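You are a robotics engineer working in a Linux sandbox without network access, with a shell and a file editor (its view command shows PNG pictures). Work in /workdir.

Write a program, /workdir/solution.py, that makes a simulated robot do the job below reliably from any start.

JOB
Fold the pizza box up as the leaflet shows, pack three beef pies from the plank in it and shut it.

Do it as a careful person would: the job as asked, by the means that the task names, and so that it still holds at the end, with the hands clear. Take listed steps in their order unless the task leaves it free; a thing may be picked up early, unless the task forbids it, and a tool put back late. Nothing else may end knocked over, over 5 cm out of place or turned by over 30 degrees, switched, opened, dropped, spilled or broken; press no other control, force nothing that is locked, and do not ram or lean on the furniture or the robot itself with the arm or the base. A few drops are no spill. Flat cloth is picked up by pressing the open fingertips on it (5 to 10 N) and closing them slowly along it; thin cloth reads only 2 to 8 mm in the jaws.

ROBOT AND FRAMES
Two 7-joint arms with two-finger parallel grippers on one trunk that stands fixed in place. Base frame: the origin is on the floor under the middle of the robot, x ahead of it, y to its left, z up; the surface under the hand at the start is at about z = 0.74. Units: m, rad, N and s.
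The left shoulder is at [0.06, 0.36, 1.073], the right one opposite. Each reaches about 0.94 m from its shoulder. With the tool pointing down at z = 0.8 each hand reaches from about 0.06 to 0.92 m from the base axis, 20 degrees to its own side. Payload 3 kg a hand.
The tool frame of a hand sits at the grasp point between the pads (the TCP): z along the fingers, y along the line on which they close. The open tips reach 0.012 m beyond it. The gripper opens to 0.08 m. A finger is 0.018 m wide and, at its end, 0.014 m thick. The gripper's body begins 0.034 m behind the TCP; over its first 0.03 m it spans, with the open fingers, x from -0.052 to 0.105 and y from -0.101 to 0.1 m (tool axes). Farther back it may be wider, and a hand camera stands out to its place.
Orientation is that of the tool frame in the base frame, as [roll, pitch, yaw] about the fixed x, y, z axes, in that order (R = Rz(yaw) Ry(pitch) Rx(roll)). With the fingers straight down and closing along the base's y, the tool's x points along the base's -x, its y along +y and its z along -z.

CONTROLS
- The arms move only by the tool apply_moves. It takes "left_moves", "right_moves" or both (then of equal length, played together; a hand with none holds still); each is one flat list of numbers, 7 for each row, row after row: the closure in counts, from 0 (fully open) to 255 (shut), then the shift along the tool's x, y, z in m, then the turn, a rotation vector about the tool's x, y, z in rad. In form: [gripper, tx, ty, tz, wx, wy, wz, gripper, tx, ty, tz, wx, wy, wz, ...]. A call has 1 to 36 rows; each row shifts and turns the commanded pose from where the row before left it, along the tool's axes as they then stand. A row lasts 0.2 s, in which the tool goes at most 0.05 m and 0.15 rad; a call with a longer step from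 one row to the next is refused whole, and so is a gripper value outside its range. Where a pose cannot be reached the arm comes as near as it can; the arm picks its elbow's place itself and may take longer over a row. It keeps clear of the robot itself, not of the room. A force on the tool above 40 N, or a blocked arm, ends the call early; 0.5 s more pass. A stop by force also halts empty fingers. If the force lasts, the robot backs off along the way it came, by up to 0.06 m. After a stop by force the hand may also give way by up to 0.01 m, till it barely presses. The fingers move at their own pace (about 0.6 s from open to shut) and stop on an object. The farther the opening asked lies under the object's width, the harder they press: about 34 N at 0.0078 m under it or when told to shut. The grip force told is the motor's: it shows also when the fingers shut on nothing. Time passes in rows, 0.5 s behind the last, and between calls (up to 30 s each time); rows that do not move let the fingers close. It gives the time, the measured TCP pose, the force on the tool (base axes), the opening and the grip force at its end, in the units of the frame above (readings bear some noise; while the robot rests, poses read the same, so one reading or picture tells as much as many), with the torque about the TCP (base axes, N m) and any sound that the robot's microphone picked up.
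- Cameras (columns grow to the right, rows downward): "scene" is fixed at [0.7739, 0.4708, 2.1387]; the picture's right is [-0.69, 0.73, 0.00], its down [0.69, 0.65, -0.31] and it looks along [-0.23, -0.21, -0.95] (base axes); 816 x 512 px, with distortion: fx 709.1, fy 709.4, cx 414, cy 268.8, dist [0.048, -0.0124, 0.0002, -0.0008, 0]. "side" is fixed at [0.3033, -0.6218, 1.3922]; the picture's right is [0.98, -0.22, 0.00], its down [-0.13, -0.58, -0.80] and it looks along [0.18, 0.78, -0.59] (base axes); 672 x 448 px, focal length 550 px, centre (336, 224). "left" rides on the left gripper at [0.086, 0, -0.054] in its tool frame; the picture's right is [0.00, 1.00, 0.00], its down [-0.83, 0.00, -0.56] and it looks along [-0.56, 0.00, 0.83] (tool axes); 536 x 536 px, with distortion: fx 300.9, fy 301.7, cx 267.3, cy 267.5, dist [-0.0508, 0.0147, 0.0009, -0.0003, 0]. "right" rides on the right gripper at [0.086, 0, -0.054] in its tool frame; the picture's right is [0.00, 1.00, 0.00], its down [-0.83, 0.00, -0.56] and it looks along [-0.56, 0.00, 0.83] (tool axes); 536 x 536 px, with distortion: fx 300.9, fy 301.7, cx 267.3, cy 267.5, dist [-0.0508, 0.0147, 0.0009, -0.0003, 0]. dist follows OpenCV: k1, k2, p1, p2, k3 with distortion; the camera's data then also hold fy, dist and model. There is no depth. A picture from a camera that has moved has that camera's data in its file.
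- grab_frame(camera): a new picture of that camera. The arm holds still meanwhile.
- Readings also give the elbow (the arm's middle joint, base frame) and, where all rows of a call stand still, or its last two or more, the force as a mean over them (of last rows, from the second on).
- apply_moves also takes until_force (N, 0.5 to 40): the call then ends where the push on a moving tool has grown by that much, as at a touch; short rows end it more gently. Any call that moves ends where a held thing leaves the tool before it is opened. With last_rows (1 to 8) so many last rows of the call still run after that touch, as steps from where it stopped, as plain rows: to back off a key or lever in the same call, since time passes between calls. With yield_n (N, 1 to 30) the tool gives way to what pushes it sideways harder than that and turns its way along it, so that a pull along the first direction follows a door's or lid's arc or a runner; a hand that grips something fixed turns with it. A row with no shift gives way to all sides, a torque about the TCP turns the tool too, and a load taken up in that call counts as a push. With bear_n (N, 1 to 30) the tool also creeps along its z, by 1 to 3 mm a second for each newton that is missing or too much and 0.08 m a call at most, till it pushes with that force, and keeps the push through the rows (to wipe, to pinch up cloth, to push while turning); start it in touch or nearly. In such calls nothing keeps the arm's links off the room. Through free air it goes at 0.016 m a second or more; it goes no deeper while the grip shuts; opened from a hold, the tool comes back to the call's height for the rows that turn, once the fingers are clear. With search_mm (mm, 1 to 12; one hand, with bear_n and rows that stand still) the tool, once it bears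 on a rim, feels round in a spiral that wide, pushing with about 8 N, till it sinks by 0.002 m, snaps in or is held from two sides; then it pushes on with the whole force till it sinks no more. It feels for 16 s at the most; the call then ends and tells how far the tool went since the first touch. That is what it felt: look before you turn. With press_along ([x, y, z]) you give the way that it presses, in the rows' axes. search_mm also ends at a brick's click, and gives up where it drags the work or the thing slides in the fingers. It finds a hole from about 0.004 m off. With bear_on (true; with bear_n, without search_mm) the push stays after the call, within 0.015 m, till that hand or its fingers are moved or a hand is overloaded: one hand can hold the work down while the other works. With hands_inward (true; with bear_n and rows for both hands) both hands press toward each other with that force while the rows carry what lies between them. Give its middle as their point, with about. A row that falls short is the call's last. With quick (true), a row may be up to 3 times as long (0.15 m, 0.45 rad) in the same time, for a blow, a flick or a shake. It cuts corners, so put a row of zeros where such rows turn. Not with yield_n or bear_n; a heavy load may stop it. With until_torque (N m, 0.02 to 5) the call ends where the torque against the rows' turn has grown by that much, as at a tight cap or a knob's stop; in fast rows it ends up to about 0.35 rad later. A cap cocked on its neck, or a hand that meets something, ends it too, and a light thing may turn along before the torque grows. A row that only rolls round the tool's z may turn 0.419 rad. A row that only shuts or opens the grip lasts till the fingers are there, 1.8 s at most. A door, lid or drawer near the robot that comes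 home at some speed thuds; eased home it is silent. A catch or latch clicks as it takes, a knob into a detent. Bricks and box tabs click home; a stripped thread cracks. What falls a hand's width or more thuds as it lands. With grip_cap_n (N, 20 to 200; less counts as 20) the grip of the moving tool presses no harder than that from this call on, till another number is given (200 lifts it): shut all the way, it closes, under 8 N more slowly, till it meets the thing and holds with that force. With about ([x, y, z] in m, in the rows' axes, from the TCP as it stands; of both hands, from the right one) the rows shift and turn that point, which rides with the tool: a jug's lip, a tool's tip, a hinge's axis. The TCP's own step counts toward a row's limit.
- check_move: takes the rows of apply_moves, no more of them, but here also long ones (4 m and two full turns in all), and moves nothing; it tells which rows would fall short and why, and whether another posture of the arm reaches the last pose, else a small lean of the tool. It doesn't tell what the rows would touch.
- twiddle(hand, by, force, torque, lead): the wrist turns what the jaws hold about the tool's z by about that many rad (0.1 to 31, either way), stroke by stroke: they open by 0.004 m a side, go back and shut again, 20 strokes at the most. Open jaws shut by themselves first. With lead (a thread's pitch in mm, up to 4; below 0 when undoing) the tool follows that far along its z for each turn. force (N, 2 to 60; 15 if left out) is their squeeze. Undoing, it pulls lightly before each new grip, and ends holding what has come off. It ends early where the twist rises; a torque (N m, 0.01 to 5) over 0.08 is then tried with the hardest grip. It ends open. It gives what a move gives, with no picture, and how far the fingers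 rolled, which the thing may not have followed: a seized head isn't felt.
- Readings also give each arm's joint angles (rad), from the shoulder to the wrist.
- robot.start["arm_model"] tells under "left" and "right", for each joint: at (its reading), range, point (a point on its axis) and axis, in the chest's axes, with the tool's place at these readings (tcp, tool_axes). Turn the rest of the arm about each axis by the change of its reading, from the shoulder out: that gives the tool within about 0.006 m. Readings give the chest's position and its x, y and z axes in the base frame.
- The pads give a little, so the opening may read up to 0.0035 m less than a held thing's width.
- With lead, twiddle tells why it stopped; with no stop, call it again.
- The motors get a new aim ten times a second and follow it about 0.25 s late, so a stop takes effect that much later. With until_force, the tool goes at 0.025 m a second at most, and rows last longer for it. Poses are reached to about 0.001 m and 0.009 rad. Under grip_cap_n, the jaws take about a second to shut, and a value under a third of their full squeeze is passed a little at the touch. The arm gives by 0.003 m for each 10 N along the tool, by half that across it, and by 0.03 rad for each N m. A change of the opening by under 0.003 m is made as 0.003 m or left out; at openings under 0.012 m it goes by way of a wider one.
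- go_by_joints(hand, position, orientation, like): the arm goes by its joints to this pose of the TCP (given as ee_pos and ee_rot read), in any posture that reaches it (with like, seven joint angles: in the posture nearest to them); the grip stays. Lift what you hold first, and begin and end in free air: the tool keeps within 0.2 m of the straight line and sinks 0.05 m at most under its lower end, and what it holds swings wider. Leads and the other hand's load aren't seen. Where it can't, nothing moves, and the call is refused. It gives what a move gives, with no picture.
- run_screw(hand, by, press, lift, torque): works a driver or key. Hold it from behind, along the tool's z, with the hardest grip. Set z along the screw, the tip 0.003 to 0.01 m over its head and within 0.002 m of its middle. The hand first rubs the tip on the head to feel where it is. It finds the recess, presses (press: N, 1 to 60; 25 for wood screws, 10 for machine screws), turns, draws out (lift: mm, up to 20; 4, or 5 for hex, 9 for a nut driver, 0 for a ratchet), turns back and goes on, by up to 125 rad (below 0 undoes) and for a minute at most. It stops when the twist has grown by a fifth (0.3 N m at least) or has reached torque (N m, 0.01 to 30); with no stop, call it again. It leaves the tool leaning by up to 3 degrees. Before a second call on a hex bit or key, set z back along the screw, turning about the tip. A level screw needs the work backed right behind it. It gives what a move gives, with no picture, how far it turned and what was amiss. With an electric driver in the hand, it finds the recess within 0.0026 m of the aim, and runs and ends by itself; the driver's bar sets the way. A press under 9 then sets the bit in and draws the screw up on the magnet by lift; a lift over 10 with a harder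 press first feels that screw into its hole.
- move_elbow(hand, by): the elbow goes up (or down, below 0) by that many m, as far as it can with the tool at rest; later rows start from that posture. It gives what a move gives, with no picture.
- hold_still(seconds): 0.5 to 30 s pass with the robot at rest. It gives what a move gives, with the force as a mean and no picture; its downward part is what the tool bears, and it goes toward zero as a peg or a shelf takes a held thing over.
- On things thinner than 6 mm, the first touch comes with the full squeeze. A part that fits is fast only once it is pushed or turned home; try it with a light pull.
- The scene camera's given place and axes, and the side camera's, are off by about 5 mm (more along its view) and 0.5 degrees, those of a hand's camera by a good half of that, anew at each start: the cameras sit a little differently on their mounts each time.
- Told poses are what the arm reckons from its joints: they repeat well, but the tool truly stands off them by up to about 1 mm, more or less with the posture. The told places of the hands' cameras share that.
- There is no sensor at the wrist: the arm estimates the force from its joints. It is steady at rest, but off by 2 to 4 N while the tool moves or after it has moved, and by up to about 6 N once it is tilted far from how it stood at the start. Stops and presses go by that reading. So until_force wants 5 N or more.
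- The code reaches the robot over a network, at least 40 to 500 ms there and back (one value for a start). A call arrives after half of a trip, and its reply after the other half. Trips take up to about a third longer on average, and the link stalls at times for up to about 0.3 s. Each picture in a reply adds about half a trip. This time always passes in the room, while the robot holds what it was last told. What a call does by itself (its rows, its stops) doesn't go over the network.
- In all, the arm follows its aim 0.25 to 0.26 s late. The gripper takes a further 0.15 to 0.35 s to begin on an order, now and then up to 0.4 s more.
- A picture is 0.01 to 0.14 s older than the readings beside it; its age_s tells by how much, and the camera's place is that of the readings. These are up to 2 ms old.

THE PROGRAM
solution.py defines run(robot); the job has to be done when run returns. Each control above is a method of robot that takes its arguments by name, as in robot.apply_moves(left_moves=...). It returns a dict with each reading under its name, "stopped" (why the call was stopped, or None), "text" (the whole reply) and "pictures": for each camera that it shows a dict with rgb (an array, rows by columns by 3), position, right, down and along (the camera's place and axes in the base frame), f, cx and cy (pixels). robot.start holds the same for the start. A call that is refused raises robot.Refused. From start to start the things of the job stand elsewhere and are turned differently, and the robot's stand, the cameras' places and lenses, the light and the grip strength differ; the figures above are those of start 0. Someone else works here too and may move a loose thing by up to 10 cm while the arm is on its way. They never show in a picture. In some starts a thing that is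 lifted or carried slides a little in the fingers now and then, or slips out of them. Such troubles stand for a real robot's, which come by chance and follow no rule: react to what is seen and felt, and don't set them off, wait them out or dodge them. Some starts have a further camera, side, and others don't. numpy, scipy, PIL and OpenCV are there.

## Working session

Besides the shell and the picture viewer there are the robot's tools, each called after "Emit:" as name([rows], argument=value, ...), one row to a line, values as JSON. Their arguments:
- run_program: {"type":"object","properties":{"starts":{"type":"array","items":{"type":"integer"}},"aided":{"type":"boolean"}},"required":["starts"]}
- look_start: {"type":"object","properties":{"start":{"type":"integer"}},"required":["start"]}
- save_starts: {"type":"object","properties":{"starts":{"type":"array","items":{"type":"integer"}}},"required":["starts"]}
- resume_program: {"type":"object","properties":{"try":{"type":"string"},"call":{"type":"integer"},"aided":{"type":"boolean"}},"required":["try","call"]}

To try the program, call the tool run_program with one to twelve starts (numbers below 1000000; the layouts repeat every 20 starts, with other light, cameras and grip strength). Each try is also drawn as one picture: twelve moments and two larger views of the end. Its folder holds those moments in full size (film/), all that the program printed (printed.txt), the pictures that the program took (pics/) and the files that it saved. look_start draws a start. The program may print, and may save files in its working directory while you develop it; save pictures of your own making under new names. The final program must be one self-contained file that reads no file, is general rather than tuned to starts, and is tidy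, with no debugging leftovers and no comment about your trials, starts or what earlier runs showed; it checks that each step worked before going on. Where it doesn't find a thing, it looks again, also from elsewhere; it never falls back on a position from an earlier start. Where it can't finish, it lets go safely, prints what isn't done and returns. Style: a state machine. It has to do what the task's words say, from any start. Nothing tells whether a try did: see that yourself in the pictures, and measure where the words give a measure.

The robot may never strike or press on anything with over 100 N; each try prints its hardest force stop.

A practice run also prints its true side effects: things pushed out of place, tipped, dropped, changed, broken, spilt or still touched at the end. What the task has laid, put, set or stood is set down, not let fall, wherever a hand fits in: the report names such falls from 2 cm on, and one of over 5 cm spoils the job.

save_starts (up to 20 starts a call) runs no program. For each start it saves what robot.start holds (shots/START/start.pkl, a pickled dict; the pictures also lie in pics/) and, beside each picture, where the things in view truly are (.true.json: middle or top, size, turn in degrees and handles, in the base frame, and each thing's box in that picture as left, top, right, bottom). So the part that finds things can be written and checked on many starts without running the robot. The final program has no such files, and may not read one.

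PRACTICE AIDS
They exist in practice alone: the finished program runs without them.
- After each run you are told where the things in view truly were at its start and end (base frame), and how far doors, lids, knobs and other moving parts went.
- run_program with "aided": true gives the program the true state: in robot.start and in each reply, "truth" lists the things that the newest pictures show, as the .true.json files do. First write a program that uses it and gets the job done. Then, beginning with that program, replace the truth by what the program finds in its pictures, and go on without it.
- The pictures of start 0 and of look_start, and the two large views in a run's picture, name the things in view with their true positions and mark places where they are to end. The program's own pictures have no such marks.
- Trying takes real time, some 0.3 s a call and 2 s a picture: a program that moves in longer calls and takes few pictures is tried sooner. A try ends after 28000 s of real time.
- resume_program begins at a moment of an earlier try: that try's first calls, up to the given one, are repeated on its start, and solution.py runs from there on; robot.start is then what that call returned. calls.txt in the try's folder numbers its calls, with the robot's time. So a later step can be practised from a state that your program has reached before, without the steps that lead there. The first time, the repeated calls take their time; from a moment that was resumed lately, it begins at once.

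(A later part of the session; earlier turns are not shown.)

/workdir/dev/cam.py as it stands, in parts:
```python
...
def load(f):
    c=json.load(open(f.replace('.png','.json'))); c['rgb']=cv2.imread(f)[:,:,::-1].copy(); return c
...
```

```bash
cd /workdir; ls; ls dev; cat dev/lib1.py
```

```text
dev
pics
runs
shots
solution.py
start0
summ.py
cam.py
e1.py
e10.py
e11.py
e12.py
e2.py
e3.py
e4.py
e5.py
e6.py
e7.py
e8.py
e9.py
geo.py
last.sh
lib0.py
lib1.py
mont.py
import numpy as np, cv2, time
from scipy.spatial.transform import Rotation as Rot
np.set_printoptions(precision=1, suppress=True, linewidth=200)
def V(*a): return np.array(a, float)
def rotv(v): return Rot.from_rotvec(np.asarray(v,float)).as_matrix()
rad=np.radians
def sin(a): return np.sin(rad(a))
def cos(a): return np.cos(rad(a))
def Rz(a): return rotv([0,0,rad(a)])
DOWN=np.diag([-1.,1,-1]); Z=V(0,0,1)
_LOG=open('log.txt','w')
def log(*a): print(*a,file=_LOG,flush=True)
SHORT={'left side':'far','right side':'near','left front ear':'fFe','right front ear':'nFe','left back ear':'fBe','right back ear':'nBe','front wall':'front','wall top':'top','inner wall':'inner','back wall':'back','lid':'lid','left lid wing':'fW','right lid wing':'nW','lid flap':'flap'}
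def ori(yaw,lean=(0,0)):
    return rotv(rad(V(-lean[1],lean[0],0)))@Rz(yaw)@DOWN
class Bot:
    "poses in mm; way points (p,R,w) are in the box frame"
    def __init__(s, robot):
        s.r=robot; s.last=robot.start; s.p={};s.R={};s.w={}; s.c=V(0,0,740); s.B=np.eye(3); s.known={}
        for h in('left','right'):
            s.sync(h); s.w[h]=min(80,s.last[h+'_grip_width']*1000)
    def meas(s,h): return np.array(s.last[h+'_ee_pos'])*1000, Rot.from_euler('xyz',s.last[h+'_ee_rot']).as_matrix()
    def sync(s,h): s.p[h],s.R[h]=s.meas(h)
    def at(s,h,off=(0,0,0)):
        p,R=s.meas(h); return s.B.T@(p+R@V(*off)-s.c)
    def aim(s,h): return s.B.T@(s.p[h]-s.c), s.B.T@s.R[h]
    def width(s,h): return s.last[h+'_grip_width']*1000
    def F(s,h): return s.B.T@np.array(s.last[h+'_contact_force'])
    def move(s,left=None,right=None,step=40,turn=7.5,**kw):
        ways={h:w for h,w in(('left',left),('right',right)) if w is not None}
        for h in ways:
            if isinstance(ways[h],tuple): ways[h]=[ways[h]]
            p,R,g=s.p[h],s.R[h],s.w[h]; full=[]
            for w in ways[h]:
                p=p if w[0] is None else s.c+s.B@np.asarray(w[0],float)
                R=R if len(w)<2 or w[1] is None else s.B@w[1]
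                g=g if len(w)<3 or w[2] is None else w[2]
                full.append((p,R,g))
            ways[h]=full
        m=max(len(w) for w in ways.values()); ns=[1]*m
        for h,w in ways.items():
            while len(w)<m: w.append(w[-1])
            p,R=s.p[h],s.R[h]
            for i,(p1,R1,_) in enumerate(w):
                ns[i]=max(ns[i],int(np.ceil(np.linalg.norm(p1-p)/step-1e-6)),int(np.ceil(np.degrees(Rot.from_matrix(R.T@R1).magnitude())/turn-1e-6)))
                p,R=p1,R1
        rows={}
        for h,way in ways.items():
            p,R=s.p[h],s.R[h]; out=[]
            for (p1,R1,w),n in zip(way,ns):
                rv=Rot.from_matrix(R.T@R1).as_rotvec(); p0,R0=p,R
                for i in range(1,n+1):
                    pn=p0+(p1-p0)*i/n; Rn=R0@rotv(rv*i/n)
                    out.append(([np.clip(round(255*(1-w/80)),0,255),*(R.T@(pn-p)/1000),*(rv/n)],pn,Rn,w)); p,R=pn,Rn
            rows[h]=out
        N=sum(ns)
        for a in range(0,N,36):
            s.last=s.r.apply_moves(**{h+'_moves':[float(x) for r in rows[h][a:a+36] for x in r[0]] for h in rows},**kw)
            for h in rows: _,s.p[h],s.R[h],s.w[h]=rows[h][min(a+36,N)-1]
            ex=s.extra()
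            if s.last['stopped'] or any('out of reach' in l for l in ex):
                if 'as much as was asked' not in (s.last['stopped'] or ''): log('  STOP',(s.last['stopped'] or '')[:90],*ex)
                for h in rows: s.sync(h)
                return False
            if ex: log('  NOTE',*ex)
        return True
    def extra(s): return [l for l in s.last['text'].split('\n') if l.strip() and not l.startswith(('left_','right_','time','chest','stop','hardest')) and 'joints allow' not in l]
    def go(s,h,way,**kw): return s.move(**{h:way},**kw)
    def free(s,left=None,right=None,**kw):
        ok=s.move(left=left,right=right,**kw)
        for h,w in(('left',left),('right',right)):
            if w is None: continue
            p,R=s.meas(h); e=np.linalg.norm(p-s.p[h]); er=Rot.from_matrix(R.T@s.R[h]).magnitude()
            if e>1.5 or er>0.015: s.sync(h)
        return ok
    def fly(s,h,way,**kw): return s.free(**{h:way},**kw)
    def T(s): return {t['name'].replace('pizza box ',''):t for t in s.last.get('truth',[])}
    def angles(s,T=None): return ' '.join('%s=%.1f'%(n,(T or s.T())[k]['now']) for k,n in SHORT.items() if k in (T or s.T()) and abs((T or s.T())[k]['now'])>1.5)
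    def brief(s,h,tag=''):
        p,R=s.meas(h); t=s.T().get('pizza box',{})
        log(tag,h[0],'t=%.0f'%s.last['time'],'p',s.at(h),'e',s.B.T@(p-s.p[h]),'F',s.F(h).round(0),'w%.1f'%s.width(h),'|',s.angles(),'tilt %s'%t['tilt'] if t.get('tilt') else '')
    def look(s,*cams):
        T={}
        for c in cams:
            s.last['truth']=s.r.grab_frame(camera=c).get('truth',[]); T.update(s.T())
        return T
    def locate(s,*cams):
        T=s.look(*cams) if cams else s.T()
        for c in('side','scene','left','right'):
            if 'pizza box' in T: break
            T.update(s.look(c))
        t=T['pizza box']; th=t['yaw']+180
        A=[(0,0)];P=[t['centre'][:2]]
        ref={'left side':(91.5,0),'right side':(-91.5,0),'back wall':(0,-96.5),'front wall':(0,96.5)}
        if abs(T.get('back wall',{}).get('now',9))<1:
            ref['lid']=(0,-144.8)
            if abs(T.get('lid',{}).get('now',9))<1: ref.update({'left lid wing':(87.1,-236.3),'right lid wing':(-87.1,-236.3),'lid flap':(0,-328)})
        for k,q in ref.items():
            if k in T: A.append(q);P.append(T[k]['pivot'][:2])
        A=np.array(A,float);P=np.array(P)*1000
        if len(A)>3:
            a=A-A.mean(0);p=P-P.mean(0); th=np.degrees(np.arctan2((a[:,0]*p[:,1]-a[:,1]*p[:,0]).sum(),(a*p).sum()))
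        s.B=Rz(th); s.c=V(*(P.mean(0)-s.B[:2,:2]@A.mean(0)),740)
        s.known.update({SHORT[k]:t['now'] for k,t in T.items() if k in SHORT})
        log('box',s.c[:2],'%.1f'%th,s.angles(T)); return T
    def hold(s,h,u,v,R,w=60,n=26):
        zc=3+max((R@V(x,y,12))[2]*-1 for x in(-9,9) for y in(-w/2-14,w/2+14))
        s.fly(h,[(V(u,v,100),R,w),(V(u,v,zc+6),),(V(u,v,zc+1),)])
        s.go(h,[(V(u,v,zc-4),)],step=2.5)
        s.go(h,[(None,)]*4,bear_n=n,bear_on=True); s.brief(h,'hold')
    def unhold(s,h,z=100):
        s.sync(h); p=s.at(h); s.go(h,(p+V(0,0,18),),step=9); s.sync(h)
        p[2]=z; s.fly(h,(p,))
SIG={13: [0.6044, -0.0706, 1.8054], 33: [0.5794, 0.0671, 2.1531], 53: [0.7158, -0.114, 1.7536], 73: [0.2197, 0.0845, 1.7937], 93: [0.8134, 0.0898, 2.122], 113: [0.7814, -0.0096, 1.7463]}
def variant(robot):
    p=np.array(robot.start['pictures']['scene']['position'])
    return int(np.argmin([np.linalg.norm(p-q) for q in SIG.values()]))

def pinch_lift(b,h,H,o,L,yaw,tilt=30,press=6.5,gap=4,under=4):
    o=V(*o,0); H=V(*H,0); s=np.sign((ori(yaw).T@o)[1])
    R=lambda f: ori(yaw,-f*o[:2])
    d=80-gap-L                                   # inner pad to hinge
    def pose(f,w,x):
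        back=V(0,-s*(w/2+14),12)
        return H+o*(x-14)+Z*(3-press)-R(f)@back,R(f)
    p0=pose(0,80,-d)[0]
    b.fly(h,[(V(*p0[:2],90),R(0),80),(p0+Z*(press+8),),(p0+Z*(press+2),)])
    b.go(h,[(p0,),(None,)],step=3)
    tip=lambda k:b.at(h,(0,k*s*b.width(h)/2,12))
    zi,zo=tip(-1)[2],tip(1)[2]; f0=float(np.degrees((0.9-(zo-zi+3))/94))
    log('  pressed zi %.1f zo %.1f fix %.1f'%(zi,zo,f0),b.F(h))
    b.go(h,[pose(f0,80,-d)]); w=80-gap
    b.go(h,[(*pose(f0,w,-d),w-under-3)]+[(None,)]*6,grip_cap_n=20)
    w0=b.width(h); log('  pinched w %.1f zi %.1f zo %.1f'%(w0,tip(-1)[2],tip(1)[2]),b.F(h),b.last[h+'_gripper_force'])
    d1=w0-L
    def chord(f):
        return d1*cos(f)+np.sqrt(L*L-(d1*sin(f))**2)
    fs=[f for f in np.cumsum([1.5,2,2.5]+[3]*12) if f<tilt-1]+[tilt]
    b.go(h,[(*pose(f0+f,chord(f),-d),min(w-under-3,chord(f)-under)) for f in fs]+[(None,)]*2); b.brief(h,'  rolled')
    b.go(h,[(None,None,80),(None,),pose(f0+tilt,80,-d),(None,),(None,)],grip_cap_n=200)
    p,_=b.aim(h); b.fly(h,[(p+Z*12,),(V(*p[:2],95),R(0))]); b.brief(h,'  lifted')

def push(b,h,H,o,L,yaw,a0,force=18,wait=0):
    o=V(*o,0); H=V(*H,1.5); R=ori(yaw); off=V(0,40*np.sign((R.T@o)[1]),12); r=L-11
    P=lambda x,z: H+o*x+Z*(z-1.5)-R@off
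    def C(a,pen=2.0):
        s,c=sin(a),cos(a)
        if a<90: return L*c+1.5*s-pen, max(4.5,1.5+L*s-1.5*c-np.interp(a,[20,60],[9,11]))
        return r*c+(1.5-pen)*s, 1.5+r*s-(1.5-pen)*c
    x,z=C(a0)
    b.fly(h,[(P(L+6,75),R,80),(P(L+6,z+8),),(P(L+4,z),)])
    A=list(np.arange(a0,169,7))+[169]
    b.go(h,[(P(*C(a)),) for a in A if a<95]); b.brief(h,'  mid')
    b.go(h,[(P(*C(a)),) for a in A if a>=95]); b.brief(h,'  over')
    b.go(h,[(None,)]*(4+wait),bear_n=force); b.brief(h,'  pressed')
    b.sync(h)
    b.fly(h,[(P(*C(a,-2)),) for a in np.arange(160,70,-15)]+[(P(20,42),),(P(20,75),)]); b.brief(h,'  rest')

def ear(b,h,su,sv,yaw_end,z=16,w=56):
    E=V(su*91.5,sv*93.2,0); e1=V(0,sv,0); e2=V(-su,0,0); sense=np.cross(e1,e2)[2]
    def pose(e,psi,r=37,back=0):
        K=r*V(cos(e),sin(e))+(1.5+back)*V(sin(e),-cos(e))
        q=K-9*V(-sin(psi),cos(psi))-w/2*V(cos(psi),sin(psi))
        return E+e1*q[0]+e2*q[1]+Z*(z+12),ori(yaw_end+sense*(psi-90))
    p,R=pose(0,0,back=9)
    b.fly(h,[(V(*p[:2],85),R,w),(p,)])
    way=[pose(e,np.interp(e,[0,45,90,135],[0,38,60,90])) for e in range(0,136,9)]
    end=E-22*e1+2*e2+Z*(z+12)
    b.go(h,way+[(end,)]); b.brief(h,'  swept')
    b.go(h,[(None,None,0)]+[(None,)]*4,grip_cap_n=20); b.brief(h,'  pinched')
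    b.go(h,[(None,None,80),(None,),(None,),(None,)],grip_cap_n=200)
    p=end+e1*42; b.fly(h,[(p,),(V(*p[:2],85),)],step=20); b.brief(h,'  rest')
```

```bash
cd /workdir; cat dev/lib0.py; cat dev/e10.py; cat dev/last.sh
```

```text
import numpy as np, cv2, time
from scipy.spatial.transform import Rotation as Rot, Slerp
np.set_printoptions(precision=4, suppress=True, linewidth=160)
def V(*a): return np.array(a, float)
def unit(v): v=np.asarray(v,float); return v/np.linalg.norm(v)
def rotv(v): return Rot.from_rotvec(np.asarray(v,float)).as_matrix()
def Rz(a): return rotv([0,0,a])
def Ry(a): return rotv([0,a,0])
def Rx(a): return rotv([a,0,0])
DOWN=np.diag([-1.,1,-1])
rad=np.radians
_LOG=open('log.txt','w')
def log(*a): print(*a,file=_LOG,flush=True)
class Bot:
    def __init__(s, robot):
        s.known={}; s.r=robot; s.last=robot.start
        s.p={};s.R={};s.g={}
        for h in('left','right'):
            s.sync(h); s.g[h]=float(np.clip(round(255*(1-s.last[h+'_grip_width']/0.08)),0,255))
    def meas(s,h):
        return np.array(s.last[h+'_ee_pos']), Rot.from_euler('xyz',s.last[h+'_ee_rot']).as_matrix()
    def sync(s,h): s.p[h],s.R[h]=s.meas(h)
    def rows(s,h,way,n_list):
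        p,R,g=s.p[h],s.R[h],s.g[h]; out=[]
        for (p1,R1,g1),n in zip(way,n_list):
            rv=Rot.from_matrix(R.T@R1).as_rotvec(); p0,R0=p,R
            for i in range(1,n+1):
                pn=p0+(p1-p0)*i/n; Rn=R0@rotv(rv*i/n)
                out.append(([g1,*(R.T@(pn-p)),*(rv/n)],pn,Rn)); p,R=pn,Rn
        return out
    def move(s,left=None,right=None,step=0.04,turn=0.13,**kw):
        ways={h:w for h,w in(('left',left),('right',right)) if w is not None}
        for h in ways:
            if isinstance(ways[h],tuple): ways[h]=[ways[h]]
            p,R,g=s.p[h],s.R[h],s.g[h]; full=[]
            for w in ways[h]:
                p=p if w[0] is None else np.asarray(w[0],float)
                R=R if len(w)<2 or w[1] is None else w[1]
                g=g if len(w)<3 or w[2] is None else w[2]
                full.append((p,R,g))
            ways[h]=full
        m=max(len(w) for w in ways.values()); ns=[1]*m
        for h,w in ways.items():
            while len(w)<m: w.append(w[-1])
            p,R=s.p[h],s.R[h]
            for i,(p1,R1,_) in enumerate(w):
                ns[i]=max(ns[i],int(np.ceil(np.linalg.norm(p1-p)/step-1e-6)),int(np.ceil(Rot.from_matrix(R.T@R1).magnitude()/turn-1e-6)))
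                p,R=p1,R1
        rows={h:s.rows(h,w,ns) for h,w in ways.items()}
        N=sum(ns)
        for a in range(0,N,36):
            args={h+'_moves':[float(x) for r in rows[h][a:a+36] for x in r[0]] for h in rows}
            s.last=s.r.apply_moves(**args,**kw)
            for h in rows:
                r=rows[h][min(a+36,N)-1]; s.g[h]=r[0][0]; s.p[h],s.R[h]=r[1],r[2]
            if s.last['stopped']:
                if 'as much as was asked' not in s.last['stopped']: log('STOP',s.last['stopped'])
                for h in rows: s.sync(h)
                return False
        return True
    def show(s,tag=''):
        L=s.last
        log(tag,'t=%.1f'%L['time'])
        for h in('left','right'):
            p,R=s.meas(h)
            log('   ',h,'p',p,'err',(p-s.p[h])*1000,'rerr %.3f'%Rot.from_matrix(R.T@s.R[h]).magnitude(),'F',np.array(L[h+'_contact_force']),'w',L[h+'_grip_width'],'q',np.array(L[h+'_joint angles']))
    def pic(s,c):
        return s.r.grab_frame(camera=c)['pictures'][c]
    def truth(s,cam='scene',pr=True,keys=None):
        r=s.r.grab_frame(camera=cam); T={t['name'].replace('pizza box ',''):t for t in r.get('truth',[])}
        if pr:
            b=T.get('pizza box',{})
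            log('      T',b.get('centre'),b.get('yaw'),b.get('tilt'),{k:t['now'] for k,t in T.items() if 'now' in t and (abs(t['now'])>0.7 if keys is None else k in keys)})
        return T
    def brief(s,h,tag=''):
        L=s.last;p,R=s.meas(h)
        ex=[l for l in L['text'].split('\n') if not l.startswith(('left_','right_','time','chest','stopped')) and 'joints allow' not in l]
        log(tag,h[0],'t=%.1f'%L['time'],'p',(s.B.T@(p-s.c)*1000).round(1),'e',(s.B.T@(p-s.p[h])*1000).round(1),'F',(s.B.T@np.array(L[h+'_contact_force'])).round(1),'w',L[h+'_grip_width'],'S' if L['stopped'] else '',*ex)
    c=np.zeros(3);B=np.eye(3)
    def frame(s,T):
        t=T['pizza box']; s.c=V(*t['centre'][:2],0.74); s.B=Rz(rad(t['yaw']+180))
    def W(s,u,v,z): return s.c+s.B@V(u,v,z)/1000
    def tr(s,keys=None):
        T={t['name'].replace('pizza box ',''):t for t in s.last.get('truth',[])}
        b=T.get('pizza box',{})
        return str((b.get('centre'),b.get('yaw'),b.get('tilt')))+str({k:t['now'] for k,t in T.items() if 'now' in t and (abs(t['now'])>0.7 if keys is None else k in keys)})
    def T(s): return {t['name'].replace('pizza box ',''):t for t in s.last.get('truth',[])}
    def ang(s,key):
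        for cam in(None,'side','scene','left','right'):
            if cam: s.last['truth']=s.r.grab_frame(camera=cam).get('truth',[])
            T=s.T()
            if key in T: s.known[key]=T[key]['now']; return T[key]['now']
        log('   (unseen)',key); return s.known.get(key,0)
    def F(s,h): return s.B.T@np.array(s.last[h+'_contact_force'])
    def free(s,left=None,right=None,**kw):
        ok=s.move(left=left,right=right,**kw)
        for h,w in(('left',left),('right',right)):
            if w is None: continue
            p,R=s.meas(h); e=np.linalg.norm(p-s.p[h]); er=Rot.from_matrix(R.T@s.R[h]).magnitude()
            if e>0.0015 or er>0.015:
                if e>0.008: log('   resync',h,(s.B.T@(p-s.p[h])*1000).round(1),round(er,3),[l for l in s.last['text'].split('\n') if not l.startswith(('left_','right_','time','chest')) and 'joints allow' not in l])
                s.sync(h)
        return ok
    def frame2(s):
        T=s.T()
        if 'pizza box' not in T: s.last['truth']=s.r.grab_frame(camera='side').get('truth',[]); T=s.T()
        t=T['pizza box']; c=V(*t['centre'][:2],0.74); th=rad(t['yaw']+180)
        ref={'left side':(91.5,0),'right side':(-91.5,0),'back wall':(0,-96.5),'front wall':(0,96.5)}
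        A=[(0,0)];P=[c[:2]]
        for k,q in ref.items():
            if k in T: A.append(q);P.append(T[k]['pivot'][:2])
        if abs(T.get('back wall',{}).get('now',9))<1:
            for k,q in{'lid':(0,-144.8),'left lid wing':(87.1,-236.3),'right lid wing':(-87.1,-236.3),'lid flap':(0,-328)}.items():
                if k in T and abs(T.get('lid',{}).get('now',9))<1: A.append(q);P.append(T[k]['pivot'][:2])
        A=np.array(A)/1000;P=np.array(P)
        if len(A)>2:
            a=A-A.mean(0);p=P-P.mean(0); th=np.arctan2((a[:,0]*p[:,1]-a[:,1]*p[:,0]).sum(),(a*p).sum())
        s.B=Rz(th); s.c=V(*(P.mean(0)-s.B[:2,:2]@A.mean(0)),0.74)
    def loc(s,p): return s.B.T@(p-s.c)*1000
    def ori(s,yaw,lean=(0,0)):
        "tool down, turned by yaw; its top leans by lean=(toward +u, toward +v) degrees"
        return s.B@rotv(rad(V(-lean[1],lean[0],0)))@Rz(rad(yaw))@DOWN
    def hold(s,h,u,v,R,g=0,n=28):
        s.free(**{h:[(s.W(u,v,90),R,g),(s.W(u,v,19),)]})
        s.move(**{h:[(None,)]*7},bear_n=n,bear_on=True); s.brief(h,'hold'+s.tr([]))
    def unhold(s,h,z=90):
        s.sync(h); s.move(**{h:(s.p[h]+V(0,0,0.015),)},step=0.008); s.sync(h)
        p=s.p[h].copy(); p[2]=0.74+z/1000; s.free(**{h:(p,)})

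def lift(b,h,H,o,L,key,yaw,kind='pad',top=45,n=15,gap=0.6,tilt=0,z0=None):
    "H hinge point (u,v), o outward"
    b.frame2(); o=V(*o,0);H=V(*H,1.5);Z=V(0,0,1)
    R=b.ori(yaw,tilt*o[:2]); d=R.T@b.B@o
    if kind=='pad': g=0; off=V(0,0.04*np.sign(d[1]),0.012)
    elif kind=='x': g=200; off=V(-0.009*np.sign(d[0]),0,0.012)
    else: g=230; off=V(0,-0.018*np.sign(d[1]),0.012)
    P=lambda x,z: b.W(*(H+o*x+Z*(z-1.5)))-R@off
    def Q():
        q=b.loc(b.meas(h)[0]+R@off); return V((q-H)@o,q[2]).round(1)
    if z0 is None:
        b.free(**{h:[(P(L-22,70),R,g),(P(L-22,7),)]})
        b.move(**{h:(P(L-22,-2),)},until_force=6,step=0.002); z0=Q()[1]-3; log('card',Q())
        b.move(**{h:[(P(L-22,z0+7),),(P(L+3,z0+7),)]},step=0.012)
    b.move(**{h:[(P(L+3,z0+6),R,g),(P(L+3,z0+gap),)]},step=0.01); q1=Q()
    ax=[float(x) for x in -R.T@b.B@o]
    b.move(**{h:[(None,)]*4},bear_n=n,press_along=ax); q2=Q(); f=b.F(h); a=b.ang(key)
    p=b.p[h]; D=lambda a:b.B@(o*np.cos(rad(a))+Z*np.sin(rad(a)))*L/1000
    b.move(**{h:[(p+D(a)-D(0),) for a in np.linspace(0,top,int(top/7)+1)[1:]]},bear_n=n,press_along=ax); q3=Q(); f3=b.F(h); a3=b.ang(key)
    b.sync(h); b.move(**{h:(b.p[h]+b.B@o*0.03,)},step=0.015); b.sync(h)
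    log(key,kind,'tilt',tilt,'gap',gap,'n',n,q1,q2,f.round(0),a,'->',q3,f3.round(0),a3,'rest',b.ang(key))
    b.z0=z0
    return R,off,g
def push(b,h,H,o,L,key,R,off,g,a0,a1,pen=2.5):
    b.frame2(); o=V(*o,0);H=V(*H,1.5);Z=V(0,0,1)
    P=lambda x,z: b.W(*(H+o*x+Z*(z-1.5)))-R@off
    def C(a):
        s,c=np.sin(rad(a)),np.cos(rad(a))
        if a<90:
            z=1.5+L*s-1.5*c; x=L*c+1.5*s
            return x-pen, max(2.0,z-np.interp(a,[0,20,60],[6,8,11]))
        r=L-11; return r*c+1.5*s-pen, 1.5+r*s-1.5*c
    x,z=C(a0)
    b.free(**{h:[(P(L+12,z+20),R,g),(P(x+pen+4,z),)]})
    A=list(np.arange(a0,a1,5))+[a1]
    for part in(A[:len(A)//3],A[len(A)//3:2*len(A)//3],A[2*len(A)//3:]):
        b.move(**{h:[(P(*C(a)),) for a in part]}); b.brief(h,'push %.0f'%part[-1]+b.tr([key]))
    x,z=C(a1)
    b.free(**{h:[(P(18,z+3),),(P(18,80),)]},step=0.012); log('  rest',b.tr([key]))
def lift2(b,h,H,o,L,key,R,top=40,n=8,gap=0.9,z0=None,g=255):
    b.frame2(); o=V(*o,0);H=V(*H,1.5);Z=V(0,0,1)
    d=R.T@b.B@o
    off=V(0,-0.014*np.sign(d[1]),0.012) if abs(d[1])>0.7 else V(-0.009*np.sign(d[0]),0,0.012)
    P=lambda x,z: b.W(*(H+o*x+Z*(z-1.5)))-R@off
    def Q():
        q=b.loc(b.meas(h)[0]+R@off); return V((q-H)@o,q[2]).round(1)
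    if z0 is None:
        b.free(**{h:[(P(L-22,70),R,g),(P(L-22,7),)]})
        b.move(**{h:(P(L-22,-2),)},until_force=6,step=0.002); z0=Q()[1]-3
        b.move(**{h:[(P(L-22,z0+7),),(P(L+4,z0+7),),(P(L+4,z0+3),),(P(L+4,z0+gap),)]},step=0.012)
    else: b.free(**{h:[(P(L+4,70),R,g),(P(L+4,z0+4),),(P(L+4,z0+gap),)]})
    q1=Q(); f0=b.F(h); n=float(n+np.clip(f0@o,-3,4))
    ax=[float(x) for x in -R.T@b.B@o]
    b.move(**{h:[(None,)]*4},bear_n=n,press_along=ax); q2=Q(); f=b.F(h)
    p=b.p[h]; D=lambda a:b.B@(o*np.cos(rad(a))+Z*np.sin(rad(a)))*L/1000
    k=47.5/L
    A=[a for a in np.cumsum(V(1.5,2,2.5,3,4,5,6,6,6,6,6,6,6,6,6,6,6,6,6,6)*k) if a<top-2]+[top]
    b.move(**{h:[(p+D(a)-D(0),) for a in A]},bear_n=n,press_along=ax); q3=Q(); f3=b.F(h); a3=b.ang(key)
    b.sync(h); b.move(**{h:(b.p[h]+b.B@o*0.03,)},step=0.015); b.sync(h)
    log('lift',key,'n %.1f z0 %.1f'%(n,z0),q1,f0.round(0),q2,f.round(0),'->',q3,f3.round(0),a3,'rest',b.ang(key))
    b.z0=z0
    return R,off,g

SIG={13: [0.6044, -0.0706, 1.8054], 33: [0.5794, 0.0671, 2.1531], 53: [0.7158, -0.114, 1.7536], 73: [0.2197, 0.0845, 1.7937], 93: [0.8134, 0.0898, 2.122], 113: [0.7814, -0.0096, 1.7463]}
def variant(robot):
    p=np.array(robot.start['pictures']['scene']['position'])
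    return int(np.argmin([np.linalg.norm(p-q) for q in SIG.values()]))
def over(b,h,H,o,L,key,R,off,g,a0,a1,wait=0,r=36):
    b.frame2(); o=V(*o,0);H=V(*H,1.5);Z=V(0,0,1)
    P=lambda x,z: b.W(*(H+o*x+Z*(z-1.5)))-R@off
    def C(a,pen=2.0):
        s,c=np.sin(rad(a)),np.cos(rad(a))
        if a<90:
            z=1.5+L*s-1.5*c; x=L*c+1.5*s
            return x-pen, max(2.0,z-np.interp(a,[0,20,60],[6,8,L-r]))
        return r*c+(1.5-pen)*s, 1.5+r*s-(1.5-pen)*c
    x,z=C(a0)
    b.free(**{h:[(P(x+20,max(70,L+15)),R,g),(P(x+7,z),)]})
    A=list(np.arange(a0,a1,7))+[a1]
    b.move(**{h:[(P(*C(a)),) for a in A]}); b.brief(h,'over %.0f'%a1+b.tr([key]))
    if wait: b.last=b.r.hold_still(seconds=wait); b.brief(h,'  waited'+b.tr([key]))
    b.free(**{h:[(P(*C(a,-2)),) for a in np.arange(a1,40,-15)]+[(P(L+8,40),),(P(L+8,max(70,L+15)),)]}); log('  rest',b.tr())
def run(robot):
    k=variant(robot); log('variant',k)
    b=Bot(robot); b.locate('side')
    b.free(right=(V(0,-280,160),ori(90)),left=(V(0,250,200),ori(-90),80))
    press=(6.5,5,8)[k]
    for s in(1,-1):
        log('LIFT',s); pinch_lift(b,'left',(s*91.5,0),(s,0),47.5,-90,press=press); b.locate()
    b.fly('left',(V(0,160,110),ori(-90)))
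    log('LIP'); pinch_lift(b,'left',(0,148),(0,1),48,0,press=press); b.fly('left',(V(0,100,130),ori(-90))); b.locate('left')
    b.hold('right',0,-170,ori(90,(0,-4)))
    for s,key in((1,'far'),(-1,'near')):
        log('PUSH',s); push(b,'left',(s*91.5,-25),(s,0),47.5,-90,max(15,b.known.get(key,24)),force=(18,26,18)[k],wait=(0,0,20)[k]); b.locate()
    for s in(1,-1):
        log('EAR',s); ear(b,'left',s,1,-90); b.fly('left',(None,ori(-90)))
    b.fly('left',(V(0,130,130),)); b.locate('left'); b.unhold('right'); b.fly('right',(V(0,-200,110),))
    b.hold('left',0,122,ori(-90,(0,4)),n=15)
    for s in(1,-1):
        log('EAR',s); ear(b,'right',s,-1,90)
    b.fly('right',(V(0,-130,130),ori(90))); b.unhold('left'); b.locate('right','left','side')
#!/bin/bash
# prints the logs of the newest batch of runs
n=$(ls /workdir/runs | sort -V | tail -1 | cut -d_ -f1); date
for d in $(ls -d /workdir/runs/${n}_* | sort -V); do echo "== $d"; cut -c1-${1:-250} $d/log.txt | tail -${2:-200}; tail -4 $d/printed.txt | cut -c1-200; done
```

View /workdir/start0/pics/000_scene.png

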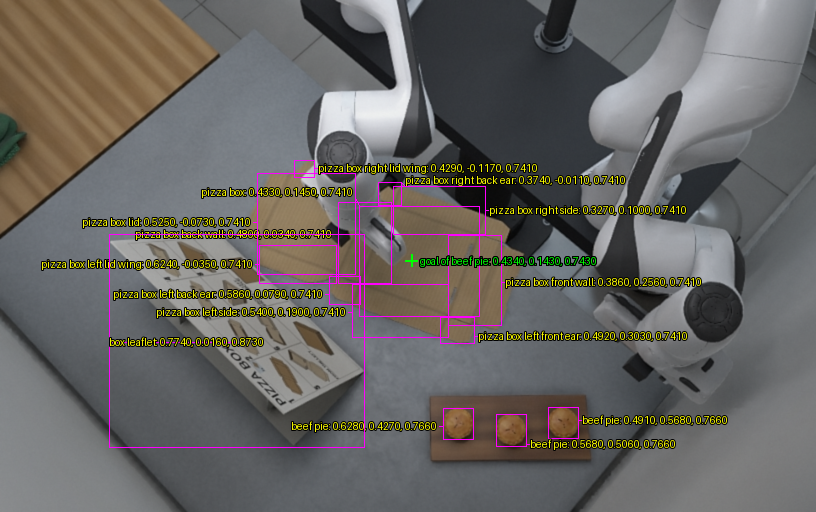

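View /workdir/pics/leaf2.png

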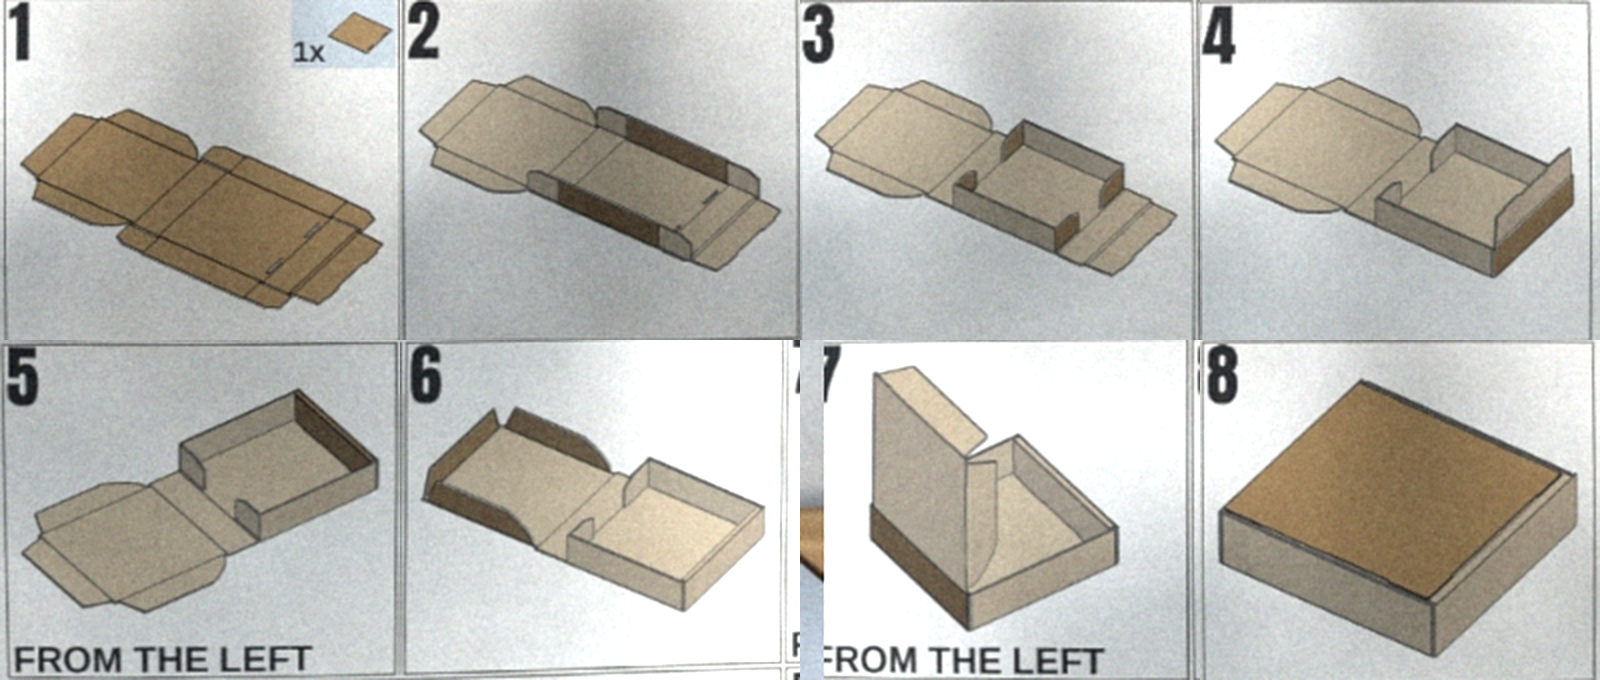

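```bash
cd /workdir; grep -n "check_move" dev/*.py | head; grep -rh "would meet\|check" runs/*/log.txt runs/*/printed.txt 2>/dev/null | cut -c1-400 | sort | uniq -c | sort -rn | head -20; ls runs | tail -5; python3 -c "
import pickle
s=pickle.load(open('shots/13/start.pkl','rb'))
print(s.keys()); import pprint; pprint.pprint(s['arm_model'],width=200)"
```

```text
dev/e3.py:7:    print(robot.check_move(right_moves=[0,0,0,0.5,0,0,0]))
      2   STOP  left hand out of reach, approached as far as the arm can: row 1 (row 1: the arm would meet the other arm; short by 0.034 m and 0.0 rad)
      1   STOP  left hand out of reach, approached as far as the arm can: row 6 (row 6: the arm would meet the other arm; short by 0.005 m and 0.0 rad)
      1   STOP  left hand out of reach, approached as far as the arm can: row 5 (row 5: the arm would meet the other arm; short by 0.005 m and 0.0 rad)
      1   STOP  left hand out of reach, approached as far as the arm can: row 4 (row 4: the arm would meet the other arm; short by 0.035 m and 0.0 rad)
      1   STOP  left hand out of reach, approached as far as the arm can: row 4 (row 4: the arm would meet the other arm; short by 0.025 m and 0.0 rad)
      1   STOP  left hand out of reach, approached as far as the arm can: row 3 (row 3: the arm would meet the robot's body; short by 0.0 m and 0.0 rad)
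      1   STOP  left hand out of reach, approached as far as the arm can: row 3 (row 3: the arm would meet the other arm; short by 0.024 m and 0.0 rad)
      1   STOP  left hand out of reach, approached as far as the arm can: row 1 (row 1: the arm would meet the robot's body; short by 0.0 m and 0.0 rad)
      1   STOP  left hand out of reach, approached as far as the arm can: row 1 (row 1: the arm would meet the other arm; short by 0.036 m and 0.0 rad)
      1   STOP  left hand out of reach, approached as far as the arm can: row 1 (row 1: the arm would meet the other arm; short by 0.029 m and 0.0 rad)
      1   STOP  left hand out of reach, approached as far as the arm can: row 1 (row 1: the arm would meet the other arm; short by 0.028 m and 0.0 rad)
      1   STOP  left hand out of reach, approached as far as the arm can: row 1 (row 1: the arm would meet the other arm; short by 0.026 m and 0.0 rad)
      1   STOP  left hand out of reach, approached as far as the arm can: row 1 (row 1: the arm would meet the other arm; short by 0.023 m and 0.0 rad)
      1    resync left [23.6  0.  79.5] 0.004 ['left hand out of reach, approached as far as the arm can: row 1 (row 1: the arm would meet the other arm; short by 0.028 m and 0.0 rad)', 'the left forearm leant on something, up to 5 N']
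      1    resync left [-26.1 109.3 120. ] 0.004 ['left hand out of reach, approached as far as the arm can: row 1 (row 1: the arm would meet the other arm; short by 0.031 m and 0.0 rad)']
      1    resync left [-25.9  85.3 114.2] 0.004 ['left hand out of reach, approached as far as the arm can: row 1 (row 1: the arm would meet the other arm; short by 0.034 m and 0.0 rad)']
      1    resync left [-25.4 114.  122.1] 0.002 ['left hand out of reach, approached as far as the arm can: row 1 (row 1: the arm would meet the other arm; short by 0.033 m and 0.0 rad)']
      1    resync left [-25.1  32.1 -39.8] 0.004 ['left hand out of reach, approached as far as the arm can: row 1 (row 1: the arm would meet the other arm; short by 0.009 m and 0.0 rad)']
      1    resync left [-24.3  27.8 -39.1] 0.006 ['left hand out of reach, approached as far as the arm can: row 1 (row 1: the arm would meet the other arm; short by 0.006 m and 0.0 rad)']
      1    resync left [-20.3  12.  -40.8] 0.004 ['left hand out of reach, approached as far as the arm can: row 2 (row 2: the arm would meet the other arm; short by 0.024 m and 0.0 rad)']
020_start33
020_start53
021_start13
021_start33
021_start53
dict_keys(['stopped', 'text', 'time', 'left_ee_pos', 'left_ee_rot', 'left_contact_force', 'left_ft_torque', 'left_grip_width', 'left_gripper_force', 'left_joint angles', 'left_elbow', 'right_ee_pos', 'right_ee_rot', 'right_contact_force', 'right_ft_torque', 'right_grip_width', 'right_gripper_force', 'right_joint angles', 'right_elbow', 'chest position', 'chest axes', 'pictures', 'arm_model'])
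{'left': {'at': [-0.23562, -0.46164, 0.03875, 2.68467, 0.02094, 0.91979, -0.21555],
          'axis': [[0.0, 0.0, -1.0], [-0.2335, 0.9724, 0.0], [0.433, 0.104, -0.8954], [-0.1997, 0.9797, 0.0172], [-0.7764, -0.1689, 0.6072], [-0.2121, 0.9772, 0.0006], [0.0016, -0.0002, 1.0]],
          'point': [[0.06, 0.36, 0.0], [0.06, 0.36, 0.0], [-0.0768, 0.3271, 0.2829], [-0.0043, 0.3413, 0.3196], [0.3431, 0.415, 0.152], [0.3431, 0.415, 0.152], [0.429, 0.4337, 0.0449]],
          'range': [[-2.86234, 2.86234], [-1.72788, 1.72788], [-2.86234, 2.86234], [0.10472, 3.03687], [-2.86234, 2.86234], [-0.57596, 3.12414], [-3.64774, 2.07694]],
          'slides': [False, False, False, False, False, False, False],
          'tcp': [0.4288, 0.4337, -0.0551],
          'tool_axes': [[-1.0, 0.0017, 0.0016], [0.0017, 1.0, 0.0002], [-0.0016, 0.0002, -1.0]]},
 'right': {'at': [0.63774, -0.19094, 0.10385, 2.35009, 0.02251, 0.98279, 0.72623],
           'axis': [[0.0, 0.0, 1.0], [-0.5954, 0.8034, 0.0], [-0.1525, -0.113, 0.9818], [-0.674, 0.7385, -0.0197], [0.6214, 0.5523, -0.5557], [-0.6648, 0.747, -0.001], [-0.0002, -0.0015, -1.0]],
           'point': [[0.06, -0.36, 0.0], [0.06, -0.36, 0.0], [0.0118, -0.3957, 0.3103], [0.0715, -0.3409, 0.3258], [0.3431, -0.0969, 0.181], [0.3431, -0.0969, 0.181], [0.4088, -0.0385, 0.0739]],
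           'range': [[-2.86234, 2.86234], [-1.72788, 1.72788], [-2.86234, 2.86234], [0.10472, 3.03687], [-2.86234, 2.86234], [-0.57596, 3.12414], [-3.64774, 2.07694]],
           'slides': [False, False, False, False, False, False, False],
           'tcp': [0.4088, -0.0387, -0.0261],
           'tool_axes': [[-1.0, -0.0009, 0.0002], [-0.0009, 1.0, -0.0015], [-0.0002, -0.0015, -1.0]]}}
```

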